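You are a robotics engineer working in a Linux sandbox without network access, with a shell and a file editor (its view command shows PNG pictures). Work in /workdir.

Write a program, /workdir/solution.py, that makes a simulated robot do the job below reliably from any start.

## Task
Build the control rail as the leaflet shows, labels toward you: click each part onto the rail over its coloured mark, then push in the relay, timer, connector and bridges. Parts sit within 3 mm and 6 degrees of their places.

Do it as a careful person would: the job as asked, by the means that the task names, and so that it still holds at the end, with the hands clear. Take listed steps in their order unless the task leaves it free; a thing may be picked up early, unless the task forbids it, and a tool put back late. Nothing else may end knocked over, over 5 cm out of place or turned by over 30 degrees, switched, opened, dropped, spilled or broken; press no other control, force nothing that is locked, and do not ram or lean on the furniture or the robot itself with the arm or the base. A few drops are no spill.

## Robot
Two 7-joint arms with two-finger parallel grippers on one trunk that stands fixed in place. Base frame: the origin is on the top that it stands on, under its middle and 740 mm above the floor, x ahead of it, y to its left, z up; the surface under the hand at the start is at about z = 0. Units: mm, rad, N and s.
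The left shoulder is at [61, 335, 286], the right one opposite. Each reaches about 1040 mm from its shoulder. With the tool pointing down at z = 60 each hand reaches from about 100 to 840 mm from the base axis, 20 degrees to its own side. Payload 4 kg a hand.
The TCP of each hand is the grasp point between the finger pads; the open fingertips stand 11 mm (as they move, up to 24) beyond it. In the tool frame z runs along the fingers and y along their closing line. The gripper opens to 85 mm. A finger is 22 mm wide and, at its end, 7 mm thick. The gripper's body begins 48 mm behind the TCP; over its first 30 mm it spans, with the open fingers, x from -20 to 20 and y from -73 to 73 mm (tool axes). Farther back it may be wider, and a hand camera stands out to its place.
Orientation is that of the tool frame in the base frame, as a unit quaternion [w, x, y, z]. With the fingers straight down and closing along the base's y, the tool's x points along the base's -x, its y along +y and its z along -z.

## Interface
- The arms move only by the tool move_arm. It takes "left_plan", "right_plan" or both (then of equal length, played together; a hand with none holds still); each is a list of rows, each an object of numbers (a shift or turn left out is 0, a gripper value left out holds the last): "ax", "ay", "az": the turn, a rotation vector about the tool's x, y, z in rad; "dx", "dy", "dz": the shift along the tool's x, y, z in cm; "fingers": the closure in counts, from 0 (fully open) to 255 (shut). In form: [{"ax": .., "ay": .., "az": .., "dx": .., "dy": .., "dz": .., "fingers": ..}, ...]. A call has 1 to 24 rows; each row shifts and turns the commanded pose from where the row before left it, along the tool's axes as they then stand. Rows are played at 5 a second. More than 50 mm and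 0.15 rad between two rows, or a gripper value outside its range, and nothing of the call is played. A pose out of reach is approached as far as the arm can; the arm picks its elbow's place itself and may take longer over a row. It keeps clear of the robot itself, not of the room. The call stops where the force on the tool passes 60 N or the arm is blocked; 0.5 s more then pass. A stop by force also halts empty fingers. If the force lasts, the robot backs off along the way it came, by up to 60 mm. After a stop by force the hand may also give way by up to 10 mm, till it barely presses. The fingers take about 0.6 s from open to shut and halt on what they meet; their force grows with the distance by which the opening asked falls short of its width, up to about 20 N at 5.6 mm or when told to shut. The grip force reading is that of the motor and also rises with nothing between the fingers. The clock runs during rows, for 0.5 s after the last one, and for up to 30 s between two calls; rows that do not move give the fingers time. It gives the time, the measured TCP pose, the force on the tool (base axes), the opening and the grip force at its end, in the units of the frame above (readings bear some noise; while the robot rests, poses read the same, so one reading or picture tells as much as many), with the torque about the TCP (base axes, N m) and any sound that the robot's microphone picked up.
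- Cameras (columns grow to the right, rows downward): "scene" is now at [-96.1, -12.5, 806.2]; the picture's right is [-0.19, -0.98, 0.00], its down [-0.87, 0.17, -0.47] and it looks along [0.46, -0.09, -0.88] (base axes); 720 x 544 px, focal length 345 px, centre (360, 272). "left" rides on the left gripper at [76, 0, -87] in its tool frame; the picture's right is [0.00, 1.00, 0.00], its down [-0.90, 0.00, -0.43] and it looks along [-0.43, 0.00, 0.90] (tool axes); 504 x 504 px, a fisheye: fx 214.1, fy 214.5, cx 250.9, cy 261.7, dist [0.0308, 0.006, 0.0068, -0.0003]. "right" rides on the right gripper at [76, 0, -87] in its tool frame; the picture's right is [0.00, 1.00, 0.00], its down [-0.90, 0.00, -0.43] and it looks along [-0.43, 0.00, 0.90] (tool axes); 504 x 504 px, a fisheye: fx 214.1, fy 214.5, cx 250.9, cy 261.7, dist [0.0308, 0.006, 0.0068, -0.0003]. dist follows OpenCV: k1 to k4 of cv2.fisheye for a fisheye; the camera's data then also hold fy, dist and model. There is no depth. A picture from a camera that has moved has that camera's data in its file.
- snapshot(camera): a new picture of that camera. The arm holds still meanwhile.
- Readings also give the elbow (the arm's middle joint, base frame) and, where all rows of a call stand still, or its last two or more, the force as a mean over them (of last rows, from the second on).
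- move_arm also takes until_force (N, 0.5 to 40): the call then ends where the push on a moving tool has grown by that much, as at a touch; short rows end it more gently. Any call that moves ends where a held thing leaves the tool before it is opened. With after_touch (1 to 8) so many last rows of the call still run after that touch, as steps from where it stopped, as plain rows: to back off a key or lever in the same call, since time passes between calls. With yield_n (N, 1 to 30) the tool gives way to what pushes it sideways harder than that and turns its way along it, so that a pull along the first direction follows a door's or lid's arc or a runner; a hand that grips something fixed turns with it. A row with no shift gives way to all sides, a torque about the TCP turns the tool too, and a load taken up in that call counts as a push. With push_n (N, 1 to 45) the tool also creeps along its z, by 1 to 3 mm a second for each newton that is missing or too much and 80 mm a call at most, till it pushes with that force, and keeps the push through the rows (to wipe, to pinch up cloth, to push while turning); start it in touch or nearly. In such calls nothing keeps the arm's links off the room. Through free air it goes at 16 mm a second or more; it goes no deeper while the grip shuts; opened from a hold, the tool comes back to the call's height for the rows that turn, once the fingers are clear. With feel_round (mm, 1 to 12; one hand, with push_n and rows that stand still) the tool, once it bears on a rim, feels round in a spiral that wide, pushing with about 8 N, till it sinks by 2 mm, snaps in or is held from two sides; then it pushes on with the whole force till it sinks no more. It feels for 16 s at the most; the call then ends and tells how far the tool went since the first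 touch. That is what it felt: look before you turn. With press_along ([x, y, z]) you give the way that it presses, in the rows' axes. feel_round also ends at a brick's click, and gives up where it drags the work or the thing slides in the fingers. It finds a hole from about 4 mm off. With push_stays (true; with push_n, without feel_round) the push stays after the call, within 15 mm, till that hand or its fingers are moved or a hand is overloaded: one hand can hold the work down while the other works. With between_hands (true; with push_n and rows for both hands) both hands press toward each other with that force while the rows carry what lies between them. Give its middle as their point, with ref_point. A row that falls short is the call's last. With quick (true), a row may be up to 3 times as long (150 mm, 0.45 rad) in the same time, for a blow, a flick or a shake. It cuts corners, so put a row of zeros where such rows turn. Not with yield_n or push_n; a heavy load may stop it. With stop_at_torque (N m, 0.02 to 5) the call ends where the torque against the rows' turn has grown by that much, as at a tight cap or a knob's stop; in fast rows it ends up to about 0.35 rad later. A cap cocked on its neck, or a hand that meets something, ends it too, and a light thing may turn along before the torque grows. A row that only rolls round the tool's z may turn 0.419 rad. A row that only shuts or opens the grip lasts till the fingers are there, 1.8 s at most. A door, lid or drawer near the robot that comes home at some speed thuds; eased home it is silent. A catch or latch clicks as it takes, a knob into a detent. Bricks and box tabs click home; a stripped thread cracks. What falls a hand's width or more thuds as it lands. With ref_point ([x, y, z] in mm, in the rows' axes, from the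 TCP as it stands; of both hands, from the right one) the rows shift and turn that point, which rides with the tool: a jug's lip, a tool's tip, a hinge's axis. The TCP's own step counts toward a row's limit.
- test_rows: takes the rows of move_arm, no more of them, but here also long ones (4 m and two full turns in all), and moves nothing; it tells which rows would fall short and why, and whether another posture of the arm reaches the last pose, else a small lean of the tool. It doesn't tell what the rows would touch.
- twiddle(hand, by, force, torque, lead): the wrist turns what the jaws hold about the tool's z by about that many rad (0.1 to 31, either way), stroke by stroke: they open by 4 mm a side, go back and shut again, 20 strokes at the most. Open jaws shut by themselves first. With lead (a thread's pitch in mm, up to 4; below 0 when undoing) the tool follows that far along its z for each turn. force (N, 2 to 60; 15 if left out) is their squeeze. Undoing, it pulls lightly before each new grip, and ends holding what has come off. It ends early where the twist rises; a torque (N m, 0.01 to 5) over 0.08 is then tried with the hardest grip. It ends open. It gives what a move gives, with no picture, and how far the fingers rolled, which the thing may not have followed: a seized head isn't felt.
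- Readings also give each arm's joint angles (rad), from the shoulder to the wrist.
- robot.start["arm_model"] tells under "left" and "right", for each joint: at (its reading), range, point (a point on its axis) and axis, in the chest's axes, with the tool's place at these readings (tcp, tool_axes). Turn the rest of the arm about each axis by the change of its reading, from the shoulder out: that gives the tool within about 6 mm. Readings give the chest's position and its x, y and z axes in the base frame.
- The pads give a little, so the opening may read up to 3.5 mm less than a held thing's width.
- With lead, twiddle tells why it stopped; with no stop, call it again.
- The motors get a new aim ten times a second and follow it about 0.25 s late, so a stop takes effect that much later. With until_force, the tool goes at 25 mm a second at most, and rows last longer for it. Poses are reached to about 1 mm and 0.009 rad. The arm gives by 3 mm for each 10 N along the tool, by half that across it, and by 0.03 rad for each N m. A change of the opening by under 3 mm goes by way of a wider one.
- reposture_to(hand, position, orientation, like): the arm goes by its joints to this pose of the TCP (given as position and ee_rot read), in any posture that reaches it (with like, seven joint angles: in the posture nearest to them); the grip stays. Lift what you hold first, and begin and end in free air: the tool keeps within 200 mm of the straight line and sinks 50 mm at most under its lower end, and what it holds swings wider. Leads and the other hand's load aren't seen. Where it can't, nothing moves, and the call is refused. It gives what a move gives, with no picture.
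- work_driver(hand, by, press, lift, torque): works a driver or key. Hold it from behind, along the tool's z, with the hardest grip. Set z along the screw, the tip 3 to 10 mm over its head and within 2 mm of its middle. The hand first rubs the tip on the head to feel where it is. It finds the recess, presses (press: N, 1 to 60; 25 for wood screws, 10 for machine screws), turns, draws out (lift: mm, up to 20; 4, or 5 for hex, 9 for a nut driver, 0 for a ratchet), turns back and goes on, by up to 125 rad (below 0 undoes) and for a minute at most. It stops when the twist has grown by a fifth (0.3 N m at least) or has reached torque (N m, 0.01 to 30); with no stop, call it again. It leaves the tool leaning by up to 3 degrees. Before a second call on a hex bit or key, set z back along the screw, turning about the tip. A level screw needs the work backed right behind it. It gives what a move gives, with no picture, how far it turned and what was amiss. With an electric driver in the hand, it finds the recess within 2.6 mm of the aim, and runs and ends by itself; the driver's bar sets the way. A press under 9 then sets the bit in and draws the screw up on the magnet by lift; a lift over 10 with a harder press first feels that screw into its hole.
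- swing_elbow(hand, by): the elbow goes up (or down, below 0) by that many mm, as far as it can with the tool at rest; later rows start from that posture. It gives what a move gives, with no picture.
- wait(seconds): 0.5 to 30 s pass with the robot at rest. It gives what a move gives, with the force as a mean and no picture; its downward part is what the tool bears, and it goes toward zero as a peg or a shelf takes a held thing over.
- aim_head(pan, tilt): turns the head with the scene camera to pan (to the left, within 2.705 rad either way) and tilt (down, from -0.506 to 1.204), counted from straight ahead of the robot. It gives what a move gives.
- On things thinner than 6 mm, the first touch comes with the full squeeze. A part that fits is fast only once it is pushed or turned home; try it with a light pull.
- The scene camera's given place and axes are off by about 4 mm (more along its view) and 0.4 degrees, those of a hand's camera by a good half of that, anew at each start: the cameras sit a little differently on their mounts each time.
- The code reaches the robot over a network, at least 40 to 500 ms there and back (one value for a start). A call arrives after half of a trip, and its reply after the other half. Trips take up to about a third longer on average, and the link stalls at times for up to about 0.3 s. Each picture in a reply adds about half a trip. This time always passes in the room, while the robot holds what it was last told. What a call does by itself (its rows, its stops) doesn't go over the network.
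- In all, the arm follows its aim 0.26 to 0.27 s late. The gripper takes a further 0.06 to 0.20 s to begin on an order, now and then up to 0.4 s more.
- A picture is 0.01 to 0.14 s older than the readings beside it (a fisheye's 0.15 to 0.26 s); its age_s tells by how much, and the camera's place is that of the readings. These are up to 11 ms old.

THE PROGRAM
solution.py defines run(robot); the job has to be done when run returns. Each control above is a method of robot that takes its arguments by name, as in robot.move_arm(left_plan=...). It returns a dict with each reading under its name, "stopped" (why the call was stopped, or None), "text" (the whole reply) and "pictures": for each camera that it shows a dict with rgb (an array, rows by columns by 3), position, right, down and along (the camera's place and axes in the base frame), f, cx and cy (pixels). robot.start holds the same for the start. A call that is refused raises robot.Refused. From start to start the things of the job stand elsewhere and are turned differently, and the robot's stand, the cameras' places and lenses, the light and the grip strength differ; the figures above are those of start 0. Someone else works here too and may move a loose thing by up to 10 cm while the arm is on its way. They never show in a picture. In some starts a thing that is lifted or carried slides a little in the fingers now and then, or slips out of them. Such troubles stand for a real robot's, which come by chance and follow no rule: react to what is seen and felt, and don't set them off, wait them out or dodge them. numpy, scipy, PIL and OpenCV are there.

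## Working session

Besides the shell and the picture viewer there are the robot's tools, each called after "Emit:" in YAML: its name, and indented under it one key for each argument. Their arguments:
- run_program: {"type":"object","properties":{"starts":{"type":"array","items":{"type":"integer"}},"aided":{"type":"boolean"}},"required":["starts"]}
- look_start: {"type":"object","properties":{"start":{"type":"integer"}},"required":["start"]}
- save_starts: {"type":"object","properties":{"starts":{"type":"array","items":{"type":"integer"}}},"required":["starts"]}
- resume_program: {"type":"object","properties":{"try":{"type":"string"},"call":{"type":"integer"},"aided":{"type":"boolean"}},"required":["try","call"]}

Start 0 reads:
time: 0.0
left_position: [448.9, 100.3, 296.0]
left_ee_rot: [0.0, 0.0, 1.0, 0.0]
left_force: [-0.5, 0.9, -0.1]
left_torque: [-0.01, -0.03, -0.04]
left_finger_gap: 85.0
left_grip_force: 0.1
left_joint angles: [0.234, 0.393, -0.442, 1.443, 0.169, 1.342, 2.456]
left_elbow: [213.7, 298.0, 672.5]
right_position: [458.1, -292.9, 315.4]
right_ee_rot: [0.0, 0.0, 1.0, 0.0]
right_force: [-0.6, 0.0, 0.7]
right_torque: [-0.01, 0.01, -0.01]
right_finger_gap: 85.1
right_grip_force: 0.0
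right_joint angles: [-0.766, 0.62, -1.48, 1.548, 0.618, 1.536, 2.424]
right_elbow: [222.0, -505.5, 630.3]
chest position: [0.2, 0.1, 285.7]
chest axes: [[1.0, 0.0004, 0.0], [-0.0004, 1.0, 0.0], [0.0, 0.0, 1.0]]
head pan, tilt: [-0.192, 1.079]
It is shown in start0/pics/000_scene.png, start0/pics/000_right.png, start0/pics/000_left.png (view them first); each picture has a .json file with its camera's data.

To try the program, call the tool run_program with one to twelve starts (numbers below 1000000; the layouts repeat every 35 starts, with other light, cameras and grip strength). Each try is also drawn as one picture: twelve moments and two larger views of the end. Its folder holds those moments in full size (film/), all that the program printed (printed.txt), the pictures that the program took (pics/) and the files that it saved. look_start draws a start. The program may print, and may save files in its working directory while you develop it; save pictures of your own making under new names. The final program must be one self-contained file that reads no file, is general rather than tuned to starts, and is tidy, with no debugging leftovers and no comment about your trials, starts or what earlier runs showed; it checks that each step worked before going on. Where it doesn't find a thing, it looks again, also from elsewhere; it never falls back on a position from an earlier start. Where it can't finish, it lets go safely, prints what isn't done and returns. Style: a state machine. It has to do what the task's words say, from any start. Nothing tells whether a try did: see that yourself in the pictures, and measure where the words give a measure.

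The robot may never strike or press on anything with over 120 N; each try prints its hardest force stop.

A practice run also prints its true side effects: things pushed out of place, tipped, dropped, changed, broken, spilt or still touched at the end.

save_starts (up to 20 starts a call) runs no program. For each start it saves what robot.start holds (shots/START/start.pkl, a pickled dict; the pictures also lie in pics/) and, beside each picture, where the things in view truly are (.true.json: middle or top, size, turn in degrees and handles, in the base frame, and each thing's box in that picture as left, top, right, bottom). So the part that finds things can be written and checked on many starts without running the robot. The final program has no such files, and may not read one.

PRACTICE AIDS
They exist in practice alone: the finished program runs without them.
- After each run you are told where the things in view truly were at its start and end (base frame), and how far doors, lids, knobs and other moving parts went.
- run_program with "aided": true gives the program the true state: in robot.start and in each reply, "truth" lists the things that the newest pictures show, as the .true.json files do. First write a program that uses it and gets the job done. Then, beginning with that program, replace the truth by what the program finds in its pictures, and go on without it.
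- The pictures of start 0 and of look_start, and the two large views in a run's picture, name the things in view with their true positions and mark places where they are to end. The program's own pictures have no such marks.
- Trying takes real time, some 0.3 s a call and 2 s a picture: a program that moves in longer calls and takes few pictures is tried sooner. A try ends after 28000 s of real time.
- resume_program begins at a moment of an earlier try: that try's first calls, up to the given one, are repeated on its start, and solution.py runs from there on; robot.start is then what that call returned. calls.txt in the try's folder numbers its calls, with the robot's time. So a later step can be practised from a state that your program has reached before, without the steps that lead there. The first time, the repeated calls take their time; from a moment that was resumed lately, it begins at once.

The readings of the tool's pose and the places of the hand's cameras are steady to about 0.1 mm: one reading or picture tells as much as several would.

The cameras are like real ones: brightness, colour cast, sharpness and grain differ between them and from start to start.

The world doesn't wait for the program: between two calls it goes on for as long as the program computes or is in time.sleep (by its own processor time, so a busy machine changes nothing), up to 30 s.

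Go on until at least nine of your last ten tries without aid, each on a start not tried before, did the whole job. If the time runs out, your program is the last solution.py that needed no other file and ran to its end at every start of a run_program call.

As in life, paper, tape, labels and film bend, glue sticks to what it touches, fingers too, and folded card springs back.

```bash
cd /workdir; ls -laR . | head -50; cat start0/pics/*.json; nproc; free -g; python3 -c "import numpy, scipy, cv2, PIL; print(numpy.__version__, scipy.__version__, cv2.__version__, PIL.__version__)"; pip list 2>/dev/null
```

```text
.:
total 16
drwxr-xr-x  4 agent agent 4096 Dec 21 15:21 .
drwxr-xr-x 22 root  root  4096 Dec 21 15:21 ..
drwxr-xr-x  2 agent agent 4096 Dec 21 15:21 pics
drwxr-xr-x  3 agent agent 4096 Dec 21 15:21 start0

./pics:
total 8
drwxr-xr-x 2 agent agent 4096 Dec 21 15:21 .
drwxr-xr-x 4 agent agent 4096 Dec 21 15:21 ..

./start0:
total 12
drwxr-xr-x 3 agent agent 4096 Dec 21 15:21 .
drwxr-xr-x 4 agent agent 4096 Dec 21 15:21 ..
drwxr-xr-x 2 agent agent 4096 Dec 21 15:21 pics

./start0/pics:
total 1136
drwxr-xr-x 2 agent agent   4096 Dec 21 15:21 .
drwxr-xr-x 3 agent agent   4096 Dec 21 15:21 ..
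-rw-r--r-- 1 agent agent    269 Jan  1  1970 000_left.json
-rw-r--r-- 1 agent agent 321931 Jan  1  1970 000_left.png
-rw-r--r-- 1 agent agent    270 Jan  1  1970 000_right.json
-rw-r--r-- 1 agent agent 314096 Jan  1  1970 000_right.png
-rw-r--r-- 1 agent agent    196 Jan  1  1970 000_scene.json
-rw-r--r-- 1 agent agent 503327 Jan  1  1970 000_scene.png
{"position": [373.6, 100.3, 382.3], "right": [-0.0002, 1.0, -0.0008], "down": [0.9019, 0.0005, 0.4319], "along": [0.4319, -0.0007, -0.9019], "f": 214.1, "cx": 250.9, "cy": 261.7, "fy": 214.5, "dist": [0.0308, 0.006, 0.0068, -0.0003], "model": "fisheye", "age_s": 0.202}{"position": [381.9, -293.4, 402.1], "right": [0.0006, 1.0, -0.0005], "down": [0.9018, -0.0003, 0.4321], "along": [0.4321, -0.0007, -0.9018], "f": 214.1, "cx": 250.9, "cy": 261.7, "fy": 214.5, "dist": [0.0308, 0.006, 0.0068, -0.0003], "model": "fisheye", "age_s": 0.227}{"position": [-96.1, -12.5, 806.2], "right": [-0.1907, -0.9817, 0.0], "down": [-0.8652, 0.1681, -0.4725], "along": [0.4638, -0.0901, -0.8813], "f": 344.6, "cx": 360.0, "cy": 272.0, "age_s": 0.036}2
               total        used        free      shared  buff/cache   available
Mem:               3           0           3           0           0           3
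Swap:              0           0           0
2.3.5 1.16.1 4.12.0 12.3.0
```

View /workdir/start0/pics/000_scene.png

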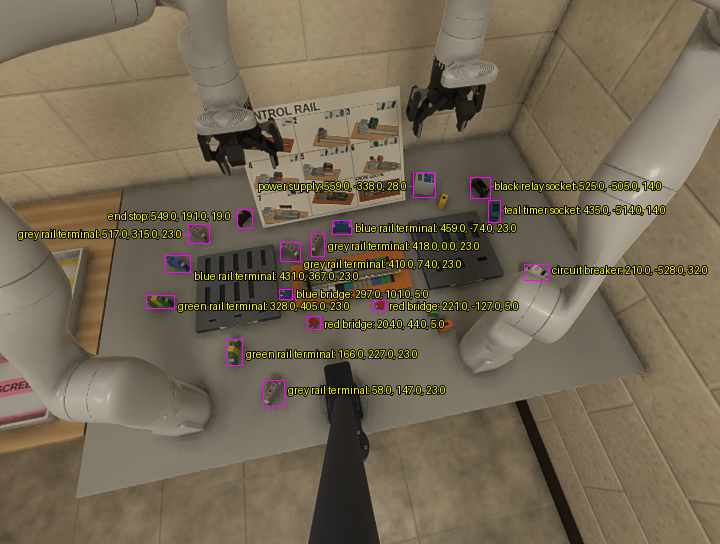

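View /workdir/start0/pics/000_right.png

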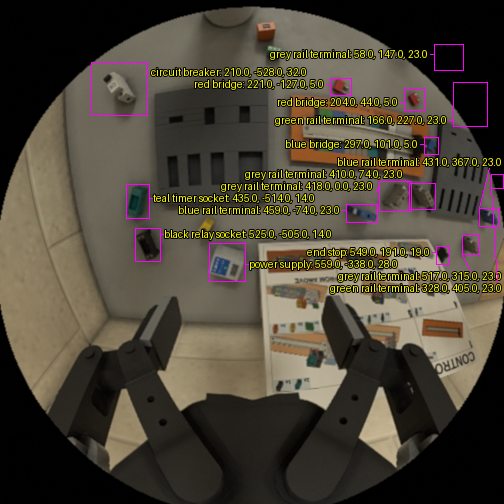

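View /workdir/start0/pics/000_left.png

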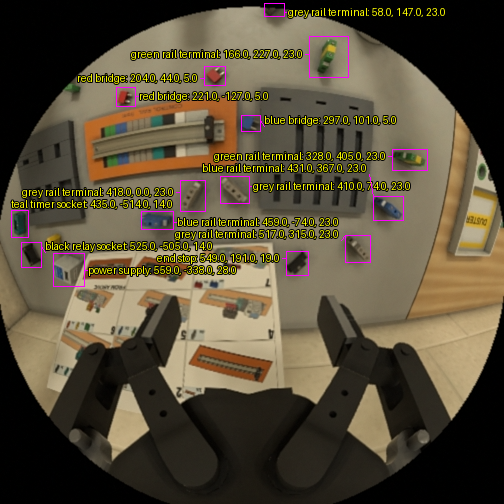

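Emit:
save_starts:
  starts: [0,1,2,3,4,5,6,7,8,9,10,11,12,13,14,15,16,17,18,19]

```text
shots/0: start.pkl, pics/000_scene.true.json, pics/000_right.true.json, pics/000_left.true.json
shots/1: start.pkl, pics/000_scene.true.json, pics/000_right.true.json, pics/000_left.true.json
shots/2: start.pkl, pics/000_scene.true.json, pics/000_right.true.json, pics/000_left.true.json
shots/3: start.pkl, pics/000_scene.true.json, pics/000_right.true.json, pics/000_left.true.json
shots/4: start.pkl, pics/000_scene.true.json, pics/000_right.true.json, pics/000_left.true.json
shots/5: start.pkl, pics/000_scene.true.json, pics/000_right.true.json, pics/000_left.true.json
shots/6: start.pkl, pics/000_scene.true.json, pics/000_right.true.json, pics/000_left.true.json
shots/7: start.pkl, pics/000_scene.true.json, pics/000_right.true.json, pics/000_left.true.json
shots/8: start.pkl, pics/000_scene.true.json, pics/000_right.true.json, pics/000_left.true.json
shots/9: start.pkl, pics/000_scene.true.json, pics/000_right.true.json, pics/000_left.true.json
shots/10: start.pkl, pics/000_scene.true.json, pics/000_right.true.json, pics/000_left.true.json
shots/11: start.pkl, pics/000_scene.true.json, pics/000_right.true.json, pics/000_left.true.json
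shots/12: start.pkl, pics/000_scene.true.json, pics/000_right.true.json, pics/000_left.true.json
shots/13: start.pkl, pics/000_scene.true.json, pics/000_right.true.json, pics/000_left.true.json
shots/14: start.pkl, pics/000_scene.true.json, pics/000_right.true.json, pics/000_left.true.json
shots/15: start.pkl, pics/000_scene.true.json, pics/000_right.true.json, pics/000_left.true.json
shots/16: start.pkl, pics/000_scene.true.json, pics/000_right.true.json, pics/000_left.true.json
shots/17: start.pkl, pics/000_scene.true.json, pics/000_right.true.json, pics/000_left.true.json
shots/18: start.pkl, pics/000_scene.true.json, pics/000_right.true.json, pics/000_left.true.json
shots/19: start.pkl, pics/000_scene.true.json, pics/000_right.true.json, pics/000_left.true.json
```

Emit:
save_starts:
  starts: [20,21,22,23,24,25,26,27,28,29,30,31,32,33,34]

```text
shots/20: start.pkl, pics/000_scene.true.json, pics/000_right.true.json, pics/000_left.true.json
shots/21: start.pkl, pics/000_scene.true.json, pics/000_right.true.json, pics/000_left.true.json
shots/22: start.pkl, pics/000_scene.true.json, pics/000_right.true.json, pics/000_left.true.json
shots/23: start.pkl, pics/000_scene.true.json, pics/000_right.true.json, pics/000_left.true.json
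shots/24: start.pkl, pics/000_scene.true.json, pics/000_right.true.json, pics/000_left.true.json
shots/25: start.pkl, pics/000_scene.true.json, pics/000_right.true.json, pics/000_left.true.json
shots/26: start.pkl, pics/000_scene.true.json, pics/000_right.true.json, pics/000_left.true.json
shots/27: start.pkl, pics/000_scene.true.json, pics/000_right.true.json, pics/000_left.true.json
shots/28: start.pkl, pics/000_scene.true.json, pics/000_right.true.json, pics/000_left.true.json
shots/29: start.pkl, pics/000_scene.true.json, pics/000_right.true.json, pics/000_left.true.json
shots/30: start.pkl, pics/000_scene.true.json, pics/000_right.true.json, pics/000_left.true.json
shots/31: start.pkl, pics/000_scene.true.json, pics/000_right.true.json, pics/000_left.true.json
shots/32: start.pkl, pics/000_scene.true.json, pics/000_right.true.json, pics/000_left.true.json
shots/33: start.pkl, pics/000_scene.true.json, pics/000_right.true.json, pics/000_left.true.json
shots/34: start.pkl, pics/000_scene.true.json, pics/000_right.true.json, pics/000_left.true.json
```

```bash
cd /workdir; ls -la shots/0 shots/0/pics; cat shots/0/pics/000_scene.true.json; echo; python3 -c "
import pickle
d=pickle.load(open('shots/0/start.pkl','rb'))
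for k,v in d.items():
    if k=='pictures':
        for c,p in v.items(): print(c,{a:(b if a!='rgb' else b.shape) for a,b in p.items()})
    else: print(k,':',v)
"
```

```text
shots/0:
total 2656
drwxr-xr-x  3 agent agent    4096 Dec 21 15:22 .
drwxr-xr-x 37 agent agent    4096 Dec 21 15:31 ..
drwxr-xr-x  2 agent agent    4096 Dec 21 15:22 pics
-rw-r--r--  1 agent agent 2704043 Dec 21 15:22 start.pkl

shots/0/pics:
total 1124
drwxr-xr-x 2 agent agent   4096 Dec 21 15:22 .
drwxr-xr-x 3 agent agent   4096 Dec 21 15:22 ..
-rw-r--r-- 1 agent agent    269 Jan  1  1970 000_left.json
-rw-r--r-- 1 agent agent 311988 Jan  1  1970 000_left.png
-rw-r--r-- 1 agent agent   2701 Jan  1  1970 000_left.true.json
-rw-r--r-- 1 agent agent    270 Jan  1  1970 000_right.json
-rw-r--r-- 1 agent agent 300981 Jan  1  1970 000_right.png
-rw-r--r-- 1 agent agent   2736 Jan  1  1970 000_right.true.json
-rw-r--r-- 1 agent agent    196 Jan  1  1970 000_scene.json
-rw-r--r-- 1 agent agent 497037 Jan  1  1970 000_scene.png
-rw-r--r-- 1 agent agent   2744 Jan  1  1970 000_scene.true.json
{"time_s": 0.0, "things": [{"name": "red bridge", "centre": [204.0, 44.0, 5.0], "size": [23.0, 9.0, 27.0], "yaw": 40.0, "tilt": 90, "foot_top_z": [0.0, 9.0], "box": [307, 316, 320, 329]}, {"name": "red bridge", "centre": [221.0, -127.0, 5.0], "size": [23.0, 9.0, 27.0], "yaw": -22.0, "tilt": 90, "foot_top_z": [0.0, 9.0], "box": [373, 300, 385, 310]}, {"name": "blue bridge", "centre": [297.0, 101.0, 5.0], "size": [23.0, 9.0, 27.0], "yaw": -19.0, "tilt": 90, "foot_top_z": [0.0, 9.0], "box": [279, 289, 292, 299]}, {"name": "power supply", "centre": [559.0, -338.0, 28.0], "size": [40.0, 56.0, 56.0], "yaw": 161.0, "tilt": 0, "foot_top_z": [0.0, 56.0], "box": [413, 172, 435, 197]}, {"name": "circuit breaker", "centre": [210.0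, -528.0, 32.0], "size": [18.0, 56.0, 63.0], "yaw": -61.0, "tilt": 0, "foot_top_z": [0.0, 63.0], "box": [524, 264, 548, 280]}, {"name": "black relay socket", "centre": [525.0, -505.0, 14.0], "size": [22.0, 56.0, 28.0], "yaw": 105.0, "tilt": 0, "foot_top_z": [0.0, 28.0], "box": [470, 177, 490, 198]}, {"name": "teal timer socket", "centre": [435.0, -514.0, 14.0], "size": [22.0, 56.0, 28.0], "yaw": 66.0, "tilt": 0, "foot_top_z": [0.0, 28.0], "box": [488, 200, 500, 222]}, {"name": "grey rail terminal", "centre": [410.0, 74.0, 23.0], "size": [12.0, 52.0, 46.0], "yaw": -44.0, "tilt": 0, "foot_top_z": [0.0, 46.0], "box": [280, 242, 300, 261]}, {"name": "grey rail terminal", "centre": [418.0, 0.0, 23.0], "size": [12.0, 52.0, 46.0], "yaw": 57.0, "tilt": 0, "foot_top_z": [0.0, 46.0], "box": [311, 233, 324, 256]}, {"name": "grey rail terminal", "centre": [58.0, 147.0, 23.0], "size": [12.0, 52.0, 46.0], "yaw": 50.0, "tilt": 0, "foot_top_z": [0.0, 46.0], "box": [263, 380, 284, 406]}, {"name": "grey rail terminal", "centre": [517.0, 315.0, 23.0], "size": [12.0, 52.0, 46.0], "yaw": -43.0, "tilt": 0, "foot_top_z": [0.0, 46.0], "box": [188, 224, 209, 243]}, {"name": "blue rail terminal", "centre": [459.0, -74.0, 23.0], "size": [12.0, 52.0, 46.0], "yaw": -11.0, "tilt": 0, "foot_top_z": [0.0, 46.0], "box": [332, 220, 351, 234]}, {"name": "blue rail terminal", "centre": [431.0, 367.0, 23.0], "size": [12.0, 52.0, 46.0], "yaw": 151.0, "tilt": 0, "foot_top_z": [0.0, 46.0], "box": [165, 255, 190, 272]}, {"name": "green rail terminal", "centre": [328.0, 405.0, 23.0], "size": [12.0, 52.0, 46.0], "yaw": 170.0, "tilt": 0, "foot_top_z": [0.0, 46.0], "box": [146, 295, 174, 308]}, {"name": "green rail terminal", "centre": [166.0, 227.0, 23.0], "size": [12.0, 52.0, 46.0], "yaw": -102.0, "tilt": 0, "foot_top_z":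 [0.0, 46.0], "box": [227, 339, 242, 365]}, {"name": "end stop", "centre": [549.0, 191.0, 19.0], "size": [10.0, 46.0, 38.0], "yaw": 48.0, "tilt": 0, "foot_top_z": [0.0, 38.0], "box": [237, 209, 252, 228]}]}
stopped : None
text : time: 0.0
left_position: [448.9, 100.3, 296.0]
left_ee_rot: [0.0, 0.0, 1.0, 0.0]
left_force: [-0.5, 0.9, -0.1]
left_torque: [-0.01, -0.03, -0.04]
left_finger_gap: 85.0
left_grip_force: 0.1
left_joint angles: [0.234, 0.393, -0.442, 1.443, 0.169, 1.342, 2.456]
left_elbow: [213.7, 298.0, 672.5]
right_position: [458.1, -292.9, 315.4]
right_ee_rot: [0.0, 0.0, 1.0, 0.0]
right_force: [-0.6, 0.0, 0.7]
right_torque: [-0.01, 0.01, -0.01]
right_finger_gap: 85.1
right_grip_force: 0.0
right_joint angles: [-0.766, 0.62, -1.48, 1.548, 0.618, 1.536, 2.424]
right_elbow: [222.0, -505.5, 630.3]
chest position: [0.2, 0.1, 285.7]
chest axes: [[1.0, 0.0004, 0.0], [-0.0004, 1.0, 0.0], [0.0, 0.0, 1.0]]
head pan, tilt: [-0.192, 1.079]
time : 0.0
left_position : [448.9, 100.3, 296.0]
left_ee_rot : [0.0, 0.0, 1.0, 0.0]
left_force : [-0.5, 0.9, -0.1]
left_torque : [-0.01, -0.03, -0.04]
left_finger_gap : 85.0
left_grip_force : 0.1
left_joint angles : [0.234, 0.393, -0.442, 1.443, 0.169, 1.342, 2.456]
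left_elbow : [213.7, 298.0, 672.5]
right_position : [458.1, -292.9, 315.4]
right_ee_rot : [0.0, 0.0, 1.0, 0.0]
right_force : [-0.6, 0.0, 0.7]
right_torque : [-0.01, 0.01, -0.01]
right_finger_gap : 85.1
right_grip_force : 0.0
right_joint angles : [-0.766, 0.62, -1.48, 1.548, 0.618, 1.536, 2.424]
right_elbow : [222.0, -505.5, 630.3]
chest position : [0.2, 0.1, 285.7]
chest axes : [[1.0, 0.0004, 0.0], [-0.0004, 1.0, 0.0], [0.0, 0.0, 1.0]]
head pan, tilt : [-0.192, 1.079]
scene {'position': array([-96.1, -12.5, 806.2]), 'right': array([-0.1907, -0.9817,  0.    ]), 'down': array([-0.8652,  0.1681, -0.4725]), 'along': array([ 0.4638, -0.0901, -0.8813]), 'f': 344.6, 'cx': 360.0, 'cy': 272.0, 'age_s': 0.036, 'rgb': (544, 720, 3)}
right {'position': array([ 381.9, -293.4,  402.1]), 'right': array([ 6.e-04,  1.e+00, -5.e-04]), 'down': array([ 9.018e-01, -3.000e-04,  4.321e-01]), 'along': array([ 4.321e-01, -7.000e-04, -9.018e-01]), 'f': 214.1, 'cx': 250.9, 'cy': 261.7, 'fy': 214.5, 'dist': array([ 0.0308,  0.006 ,  0.0068, -0.0003]), 'model': 'fisheye', 'age_s': 0.227, 'rgb': (504, 504, 3)}
left {'position': array([373.6, 100.3, 382.3]), 'right': array([-2.e-04,  1.e+00, -8.e-04]), 'down': array([9.019e-01, 5.000e-04, 4.319e-01]), 'along': array([ 4.319e-01, -7.000e-04, -9.019e-01]), 'f': 214.1, 'cx': 250.9, 'cy': 261.7, 'fy': 214.5, 'dist': array([ 0.0308,  0.006 ,  0.0068, -0.0003]), 'model': 'fisheye', 'age_s': 0.202, 'rgb': (504, 504, 3)}
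arm_model : {'left': {'at': [0.2344, 0.3927, -0.44157, 1.44391, 0.16877, 1.34251, 2.45655], 'range': [[-3.05433, 3.05433], [-2.19911, 2.19911], [-3.05433, 3.05433], [0.03491, 2.53073], [-3.05433, 3.05433], [-2.04204, 2.04204], [-3.05433, 3.05433]], 'point': [[60.0, 330.0, -128.3], [61.2, 335.2, 0.0], [141.0, 322.7, 194.4], [215.6, 299.0, 389.8], [369.0, 165.6, 343.7], [448.9, 100.2, 319.7], [448.8, 100.1, 152.3]], 'axis': [[0.0, 0.0, -1.0], [0.2322, 0.9727, 0.0], [0.3722, -0.0889, 0.9239], [0.594, 0.7876, -0.1636], [0.7545, -0.616, -0.2262], [0.6325, 0.7746, 0.0001], [0.0001, 0.0, -1.0]], 'slides': [False, False, False, False, False, False, False], 'tcp': [448.8, 100.1, 10.2], 'tool_axes': [[-1.0, -0.0004, -0.0001], [-0.0004, 1.0, 0.0], [0.0001, 0.0, -1.0]]}, 'right': {'at': [-0.76655, 0.61959, -1.48039, 1.54881, 0.6175, 1.53554, 2.42374], 'range': [[-3.05433, 3.05433], [-2.19911, 2.19911], [-3.05433, 3.05433], [0.03491, 2.53073], [-3.05433, 3.05433], [-2.04204, 2.04204], [-3.05433, 3.05433]], 'point': [[60.0, -330.0, -128.3], [56.3, -333.9, 0.0], [139.8, -423.2, 171.3], [224.5, -504.0, 346.3], [378.1, -363.0, 342.8], [457.7, -293.2, 339.1], [457.8, -293.0, 171.7]], 'axis': [[0.0, 0.0, 1.0], [0.6937, 0.7203, 0.0], [-0.4183, 0.4028, -0.8141], [-0.5214, 0.6275, 0.5783], [-0.7528, -0.6573, 0.0344], [-0.6577, 0.7533, -0.0003], [-0.0008, -0.0003, 1.0]], 'slides': [False, False, False, False, False, False, False], 'tcp': [457.9, -293.0, 29.6], 'tool_axes': [[-1.0, 0.0001, -0.0008], [0.0001, 1.0, 0.0003], [0.0008, 0.0003, -1.0]]}}
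```

```bash
cd /workdir; mkdir -p v; python3 -c "
from PIL import Image
im=Image.open('shots/0/pics/000_scene.png').crop((120,60,600,420)).resize((1440,1080),Image.LANCZOS); im.save('v/a.png')
ims=[Image.open(f'shots/{i}/pics/000_scene.png') for i in range(1,7)]
W=Image.new('RGB',(720*2,544*3))
for i,m in enumerate(ims): W.paste(m,(720*(i%2),544*(i//2)))
W.save('v/b.png')
"
```

```text
(no output)
```

View /workdir/v/a.png

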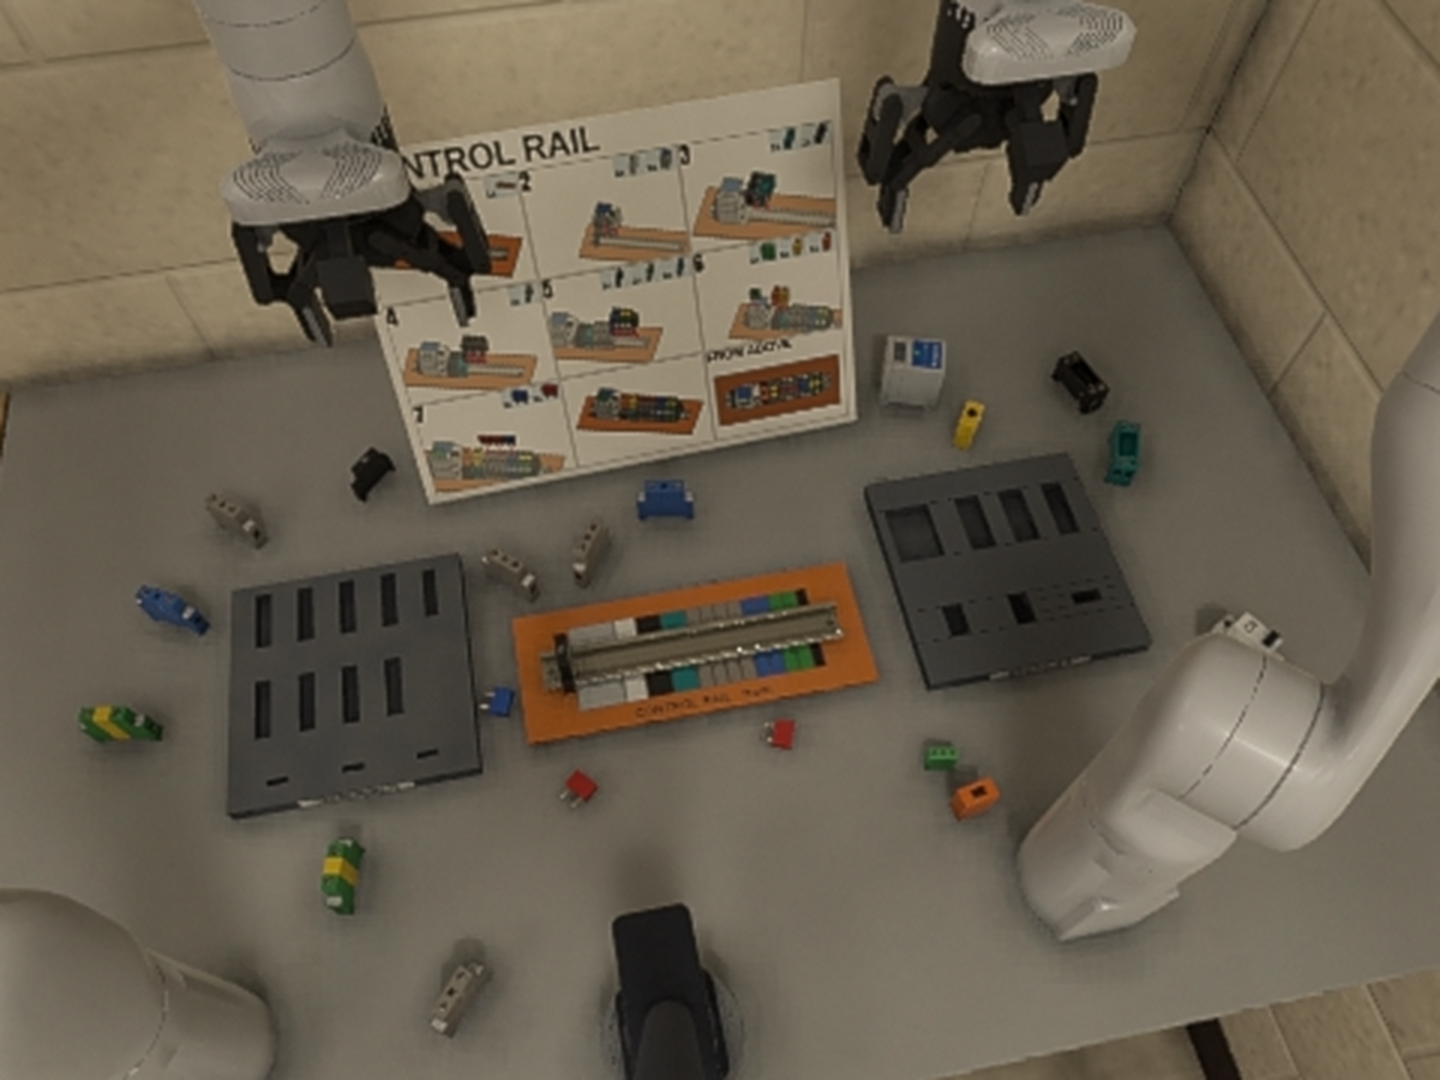

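View /workdir/v/b.png

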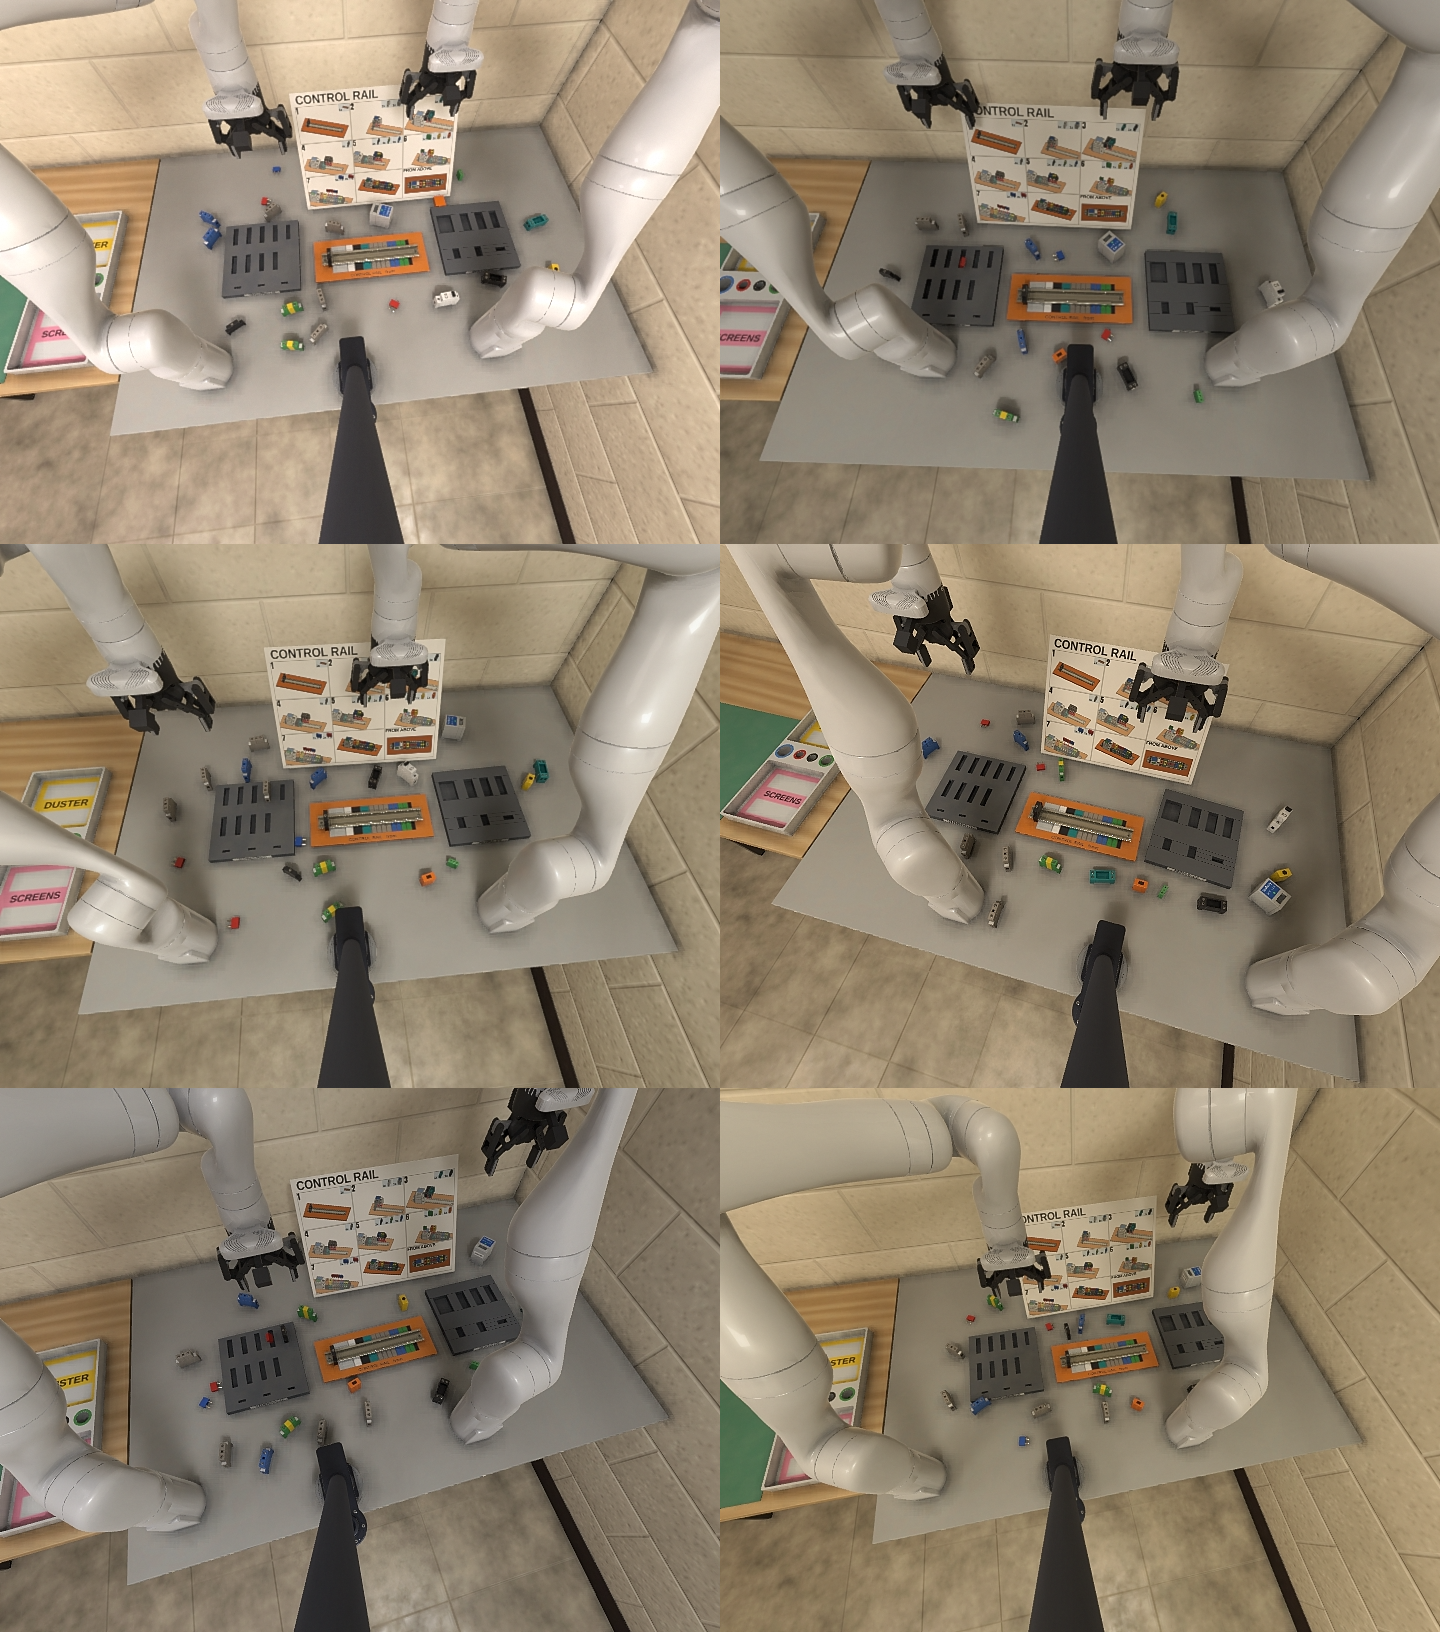

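```bash
cd /workdir; cat > tab.py <<'E'
import json,collections,numpy as np
S={}
for s in range(35):
    T={}
    for c in ['scene','left','right']:
        for t in json.load(open(f'shots/{s}/pics/000_{c}.true.json'))['things']:
            T[(t['name'],tuple(t.get('centre',t.get('top',[]))))]=t
    S[s]=list(T.values())
by=collections.defaultdict(list)
for s in S:
    for t in S[s]: by[t['name']].append((s,t))
for n,l in by.items():
    print(n,len(l),set(tuple(t['size']) for s,t in l), collections.Counter((t.get('tilt'),tuple(t['foot_top_z'])) for s,t in l))
    P=np.array([t['centre'] for s,t in l]); print('   ',P.min(0),P.max(0))
print([len(S[s]) for s in S])
print(set(k for s in S for t in S[s] for k in t))
E
python3 tab.py
```

```text
red bridge 69 {(23.0, 9.0, 27.0)} Counter({(90, (0.0, 9.0)): 63, (33, (2.0, 30.0)): 5, (131, (0.0, 24.0)): 1})
    [  62. -175.    5.] [566. 572.  16.]
blue bridge 35 {(23.0, 9.0, 27.0)} Counter({(90, (0.0, 9.0)): 34, (33, (2.0, 30.0)): 1})
    [  71. -141.    5.] [641. 476.  16.]
power supply 35 {(40.0, 56.0, 56.0)} Counter({(0, (0.0, 56.0)): 31, (0, (4.0, 60.0)): 4})
    [  23. -664.   28.] [571.  20.  32.]
circuit breaker 35 {(18.0, 56.0, 63.0)} Counter({(0, (0.0, 63.0)): 34, (0, (4.0, 67.0)): 1})
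    [  92. -626.   32.] [562.  41.  36.]
black relay socket 35 {(22.0, 56.0, 28.0)} Counter({(0, (0.0, 28.0)): 33, (90, (0.0, 22.0)): 1, (0, (4.0, 32.0)): 1})
    [  26. -642.   11.] [526. 180.  18.]
teal timer socket 35 {(22.0, 56.0, 28.0)} Counter({(0, (0.0, 28.0)): 31, (0, (4.0, 32.0)): 3, (90, (0.0, 22.0)): 1})
    [  79. -606.   11.] [508.  43.  18.]
grey rail terminal 140 {(12.0, 52.0, 46.0)} Counter({(0, (0.0, 46.0)): 133, (0, (4.0, 50.0)): 5, (90, (0.0, 12.0)): 2})
    [  38. -158.    6.] [613. 592.  27.]
blue rail terminal 70 {(12.0, 52.0, 46.0)} Counter({(0, (0.0, 46.0)): 67, (0, (4.0, 50.0)): 3})
    [  73. -135.   23.] [617. 606.  27.]
green rail terminal 70 {(12.0, 52.0, 46.0)} Counter({(0, (0.0, 46.0)): 67, (0, (4.0, 50.0)): 3})
    [ -62. -198.   23.] [590. 594.  27.]
end stop 35 {(10.0, 46.0, 38.0)} Counter({(0, (0.0, 38.0)): 34, (0, (4.0, 42.0)): 1})
    [  70. -106.   19.] [572. 568.  23.]
orange relay 1 {(16.0, 29.0, 36.0)} Counter({(0, (4.0, 40.0)): 1})
    [ 382. -395.   22.] [ 382. -395.   22.]
[16, 16, 16, 16, 16, 16, 16, 16, 16, 16, 16, 16, 16, 16, 16, 16, 16, 16, 16, 16, 16, 16, 16, 16, 16, 16, 16, 16, 16, 16, 16, 16, 16, 16, 16]
{'name', 'box', 'centre', 'size', 'yaw', 'tilt', 'foot_top_z'}
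```

```bash
cd /workdir; cat >> tab.py <<'E'
print()
for s in S:
    odd=[(t['name'],t['centre'],t['yaw'],t['tilt'],t['foot_top_z']) for t in S[s] if not((t['tilt']==0 or ('bridge' in t['name'] and t['tilt']==90)) and t['foot_top_z'][0]==0)]
    print(s,odd)
from PIL import Image,ImageDraw
im=Image.new('RGB',(1500,900),'white');d=ImageDraw.Draw(im)
col={'red bridge':'red','blue bridge':'blue','power supply':'cyan','circuit breaker':'magenta','black relay socket':'black','teal timer socket':'teal','grey rail terminal':'grey','blue rail terminal':'navy','green rail terminal':'green','end stop':'brown','orange relay':'orange'}
for s in S:
    for t in S[s]:
        x,y,_=t['centre']; u,v=750-y,750-x
        d.ellipse([u-4,v-4,u+4,v+4],fill=col[t['name']]); d.text((u+4,v),str(s),fill='black')
for g in range(-700,701,100):
    d.line([750-g,0,750-g,900],fill='#ddd'); d.text((750-g,880),str(g),fill='black')
    d.line([0,750-g,1500,750-g],fill='#ddd'); d.text((0,750-g),str(g),fill='black')
im.save('v/a.png')
E
python3 tab.py | tail -36
```

```text
0 []
1 []
2 [('red bridge', [293.0, 308.0, 16.0], -180.0, 33, [2.0, 30.0])]
3 [('grey rail terminal', [408.0, 182.0, 27.0], -90.0, 0, [4.0, 50.0])]
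4 []
5 [('red bridge', [409.0, 83.0, 16.0], 0.0, 33, [2.0, 30.0]), ('end stop', [408.0, 46.0, 23.0], -90.0, 0, [4.0, 42.0])]
6 []
7 []
8 [('teal timer socket', [390.0, -488.0, 18.0], -91.0, 0, [4.0, 32.0])]
9 []
10 [('red bridge', [311.0, 253.0, 16.0], -180.0, 33, [2.0, 30.0]), ('power supply', [402.0, -281.0, 32.0], -92.0, 0, [4.0, 60.0]), ('black relay socket', [491.0, -369.0, 11.0], -177.0, 90, [0.0, 22.0])]
11 []
12 []
13 [('grey rail terminal', [408.0, 290.0, 27.0], -90.0, 0, [4.0, 50.0])]
14 []
15 [('grey rail terminal', [322.0, 182.0, 27.0], -90.0, 0, [4.0, 50.0]), ('blue rail terminal', [322.0, 290.0, 27.0], -90.0, 0, [4.0, 50.0])]
16 []
17 []
18 []
19 [('black relay socket', [385.0, -450.0, 18.0], -90.0, 0, [4.0, 32.0]), ('blue rail terminal', [322.0, 190.0, 27.0], -90.0, 0, [4.0, 50.0])]
20 []
21 [('red bridge', [393.0, 391.0, 16.0], -180.0, 33, [2.0, 30.0]), ('teal timer socket', [385.0, -292.0, 18.0], -90.0, 0, [4.0, 32.0])]
22 [('power supply', [393.0, -426.0, 32.0], -85.0, 0, [4.0, 60.0])]
23 [('red bridge', [312.0, 10.0, 12.0], 11.0, 131, [0.0, 24.0])]
24 [('grey rail terminal', [408.0, 290.0, 27.0], -90.0, 0, [4.0, 50.0]), ('green rail terminal', [408.0, 218.0, 27.0], -90.0, 0, [4.0, 50.0])]
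25 [('teal timer socket', [385.0, -392.0, 18.0], -90.0, 0, [4.0, 32.0])]
26 [('grey rail terminal', [322.0, 352.0, 6.0], -81.0, 90, [0.0, 12.0]), ('grey rail terminal', [408.0, 182.0, 27.0], -90.0, 0, [4.0, 50.0]), ('blue rail terminal', [408.0, 254.0, 27.0], -90.0, 0, [4.0, 50.0])]
27 [('red bridge', [397.0, 289.0, 16.0], 180.0, 33, [2.0, 30.0]), ('green rail terminal', [408.0, 218.0, 27.0], -90.0, 0, [4.0, 50.0])]
28 [('green rail terminal', [322.0, 118.0, 27.0], -90.0, 0, [4.0, 50.0])]
29 [('orange relay', [382.0, -395.0, 22.0], 177.0, 0, [4.0, 40.0])]
30 [('grey rail terminal', [382.0, 334.0, 6.0], 131.0, 90, [0.0, 12.0])]
31 [('blue bridge', [413.0, 405.0, 16.0], 0.0, 33, [2.0, 30.0]), ('teal timer socket', [505.0, -314.0, 11.0], -22.0, 90, [0.0, 22.0])]
32 [('circuit breaker', [319.0, -376.0, 36.0], -95.0, 0, [4.0, 67.0])]
33 [('power supply', [385.0, -292.0, 32.0], -90.0, 0, [4.0, 60.0])]
34 [('power supply', [385.0, -292.0, 32.0], -90.0, 0, [4.0, 60.0])]
```

View /workdir/v/a.png

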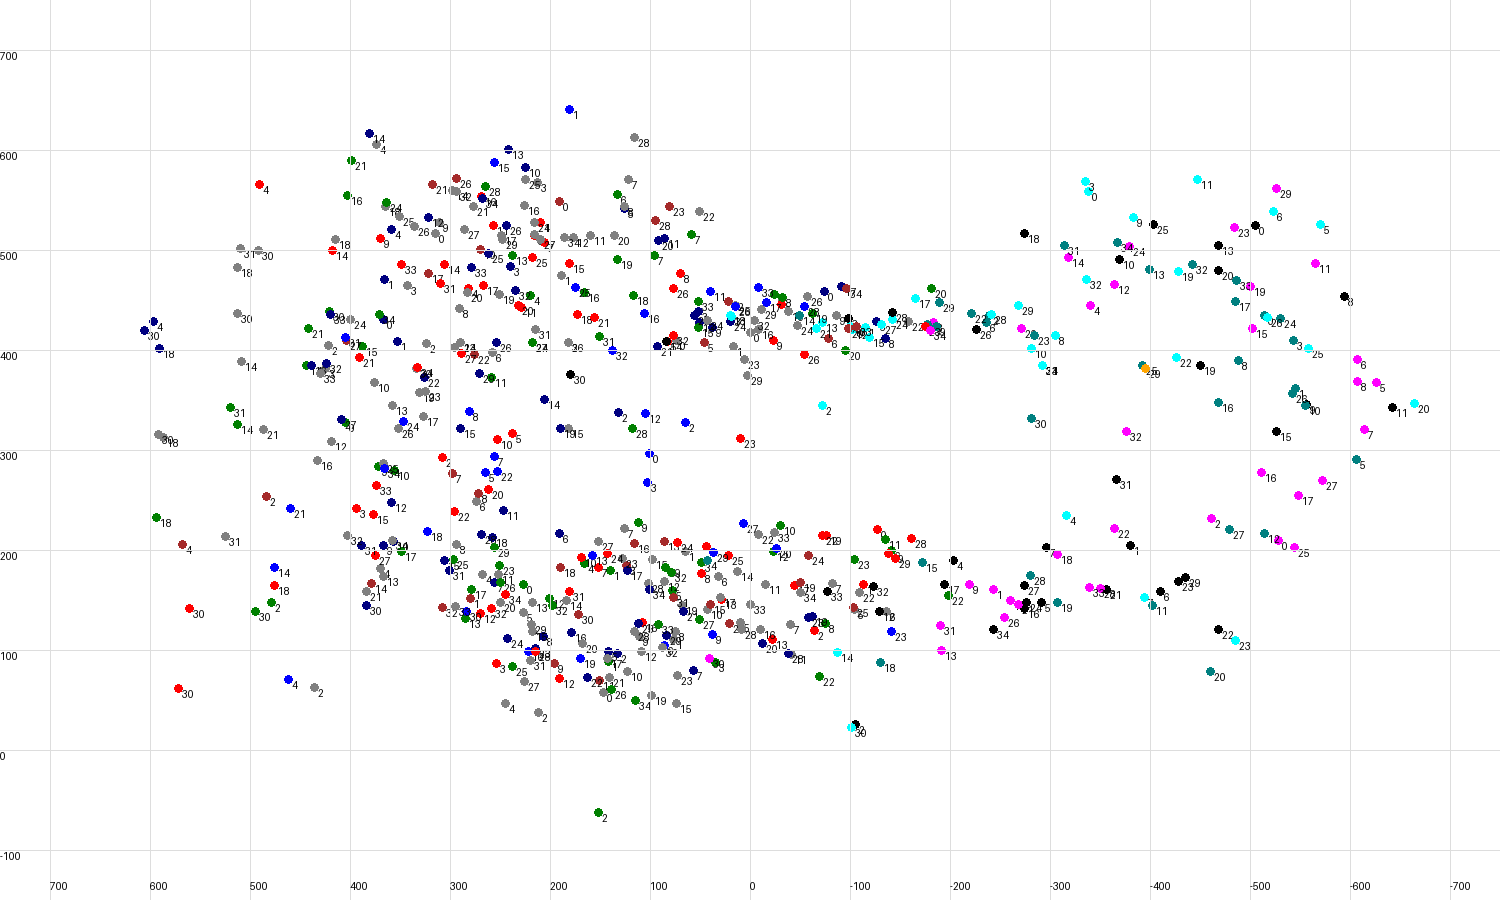

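Emit:
look_start:
  start: 2

```text
time: 0.0
left_position: [503.4, 295.4, 270.4]
left_ee_rot: [0.001, 0.0, 1.0, 0.0]
left_force: [0.8, -1.0, 0.2]
left_torque: [0.01, 0.06, 0.01]
left_finger_gap: 85.2
left_grip_force: 0.0
left_joint angles: [-0.614, 0.621, -1.182, 1.515, 0.579, 1.395, 2.538]
left_elbow: [249.6, 475.7, 632.9]
right_position: [452.9, -78.5, 349.2]
right_ee_rot: [0.0, 0.0, 1.0, 0.0]
right_force: [0.4, 0.1, -0.6]
right_torque: [-0.01, 0.01, -0.01]
right_finger_gap: 85.3
right_grip_force: 0.1
right_joint angles: [0.368, 0.393, -0.314, 1.251, 0.119, 1.515, 2.475]
right_elbow: [209.5, -277.4, 675.3]
chest position: [0.0, -0.1, 285.7]
chest axes: [[1.0, 0.0, 0.0], [0.0, 1.0, 0.0], [0.0, 0.0, 1.0]]
head pan, tilt: [0.026, 1.129]
pictures: runs/003_start2/pics/000_scene.png, runs/003_start2/pics/000_right.png, runs/003_start2/pics/000_left.png
```

View /workdir/runs/003_start2/pics/000_scene.png

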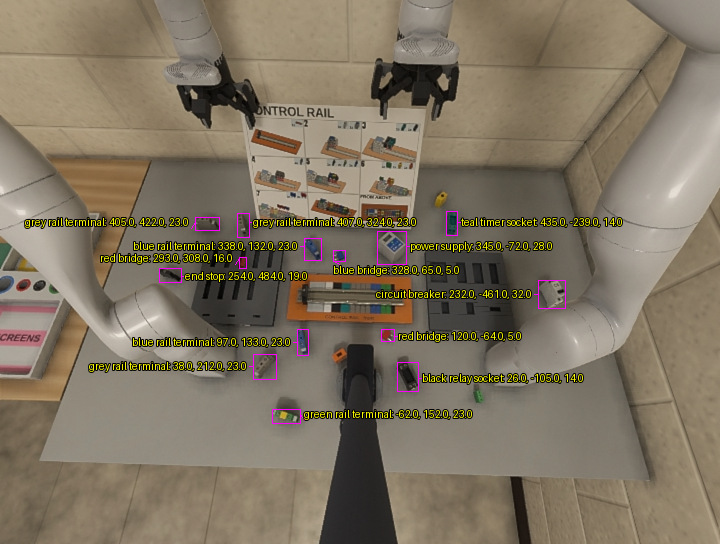

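```bash
cd /workdir; ls -R runs pics
```

```text
pics:

runs:
003_start2

runs/003_start2:
pics

runs/003_start2/pics:
000_left.json
000_left.png
000_right.json
000_right.png
000_scene.json
000_scene.png
```

```bash
mkdir -p /workdir/dev; cd /workdir; cat > dev/base0.py <<'E'
import math, pickle, time
import numpy as np
from scipy.spatial.transform import Rotation as Rot

def q2R(q):
    return Rot.from_quat([q[1],q[2],q[3],q[0]]).as_matrix()
def R2q(R):
    q=Rot.from_matrix(R).as_quat(); return [float(q[3]),float(q[0]),float(q[1]),float(q[2])]
def Rz(a): return Rot.from_euler('z',a,degrees=True).as_matrix()
def Ry(a): return Rot.from_euler('y',a,degrees=True).as_matrix()
def Rx(a): return Rot.from_euler('x',a,degrees=True).as_matrix()
DOWN=np.diag([-1.,1.,-1.])
def down(yaw=0,pitch=0,roll=0): return Rz(yaw)@Ry(-pitch)@Rx(roll)@DOWN
class Bot:
    def __init__(s,robot):
        s.r=robot; s.last=robot.start; s.log=[]
    def pose(s,h):
        return np.array(s.last[h+'_position'],float), q2R(s.last[h+'_ee_rot'])
    def rows(s,p0,R0,p1,R1,step=45,n=None,fingers=None):
        rv=Rot.from_matrix(R0.T@R1).as_rotvec()
        n=n or max(1,math.ceil(np.linalg.norm(p1-p0)/step),math.ceil(np.linalg.norm(rv)/0.14))
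        out=[];R=R0
        for i in range(n):
            d=R.T@(p1-p0)/n/10; a=rv/n
            row=dict(dx=d[0],dy=d[1],dz=d[2],ax=a[0],ay=a[1],az=a[2])
            row={k:float(v) for k,v in row.items()}
            if fingers is not None: row['fingers']=fingers
            out.append(row); R=R@Rot.from_rotvec(a).as_matrix()
        return out
    def play(s,h,rows,**k):
        for i in range(0,len(rows),24):
            s.last=s.r.move_arm(**{h+'_plan':rows[i:i+24]},**k)
            if s.last['stopped']: print('STOP',s.last['stopped']); break
        return s.last
    def go(s,h,p,R=None,step=45,fingers=None,**k):
        p0,R0=s.pose(h); R=R0 if R is None else R
        r=s.play(h,s.rows(p0,R0,np.array(p,float),R,step,fingers=fingers),**k)
        p1,R1=s.pose(h)
        print('go',h,np.round(p,1),'->',p1,'rot err %.4f'%np.linalg.norm(Rot.from_matrix(R1.T@R).as_rotvec()),'t',r['time'],'F',r[h+'_force'],'gap',r[h+'_finger_gap'])
        return r
    def grip(s,h,c):
        r=s.play(h,[{'fingers':c}]); print('grip',c,r[h+'_finger_gap'],r[h+'_grip_force'],r['time']); return r
    def snap(s,cam):
        r=s.r.snapshot(camera=cam); s.last={**s.last,**r}
        return r['pictures'][cam]
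E
cat > dev/ex1.py <<'E'
def run(robot):
    b=Bot(robot)
    r=b.go('left',[350,330,300]); print(r['text']); print(r.keys(), r['pictures'].keys())
    b.go('right',[330,-100,260])
    r=robot.snapshot(camera='right'); print(r['text']); print(r.keys())
    # leaflet
    for y,z in [(-150,230),(-40,230),(70,230),(70,140),(-40,140),(-150,140)]:
        b.go('right',[480-(230-z)*0.3,y,z-50],down(0,30)); b.snap('right')
    b.go('right',[330,-100,200],down())
    for y in [-140,-80,-20,20]:
        b.go('right',[310,y,50],down()); b.snap('right')
    b.go('right',[310,-60,70],down(90)); b.snap('right')
    b.go('right',[310,-60,70],down(0));
    b.go('right',[310,-60,70],down(-90)); b.snap('right')
    b.go('right',[310,-60,170],down(0));
    for p in [(500,-330),(500,-500),(200,-230),(220,-127)]:
        b.go('right',[p[0],p[1],170],down(0)); b.go('right',[p[0],p[1],90],down(0)); b.snap('right'); b.go('right',[p[0],p[1],170],down(0))
    for c in [0,50,100,150,200,230,255]:
        b.grip('right',c); b.snap('right')
E
cat dev/base0.py dev/ex1.py > solution.py
```

```text
(no output)
```

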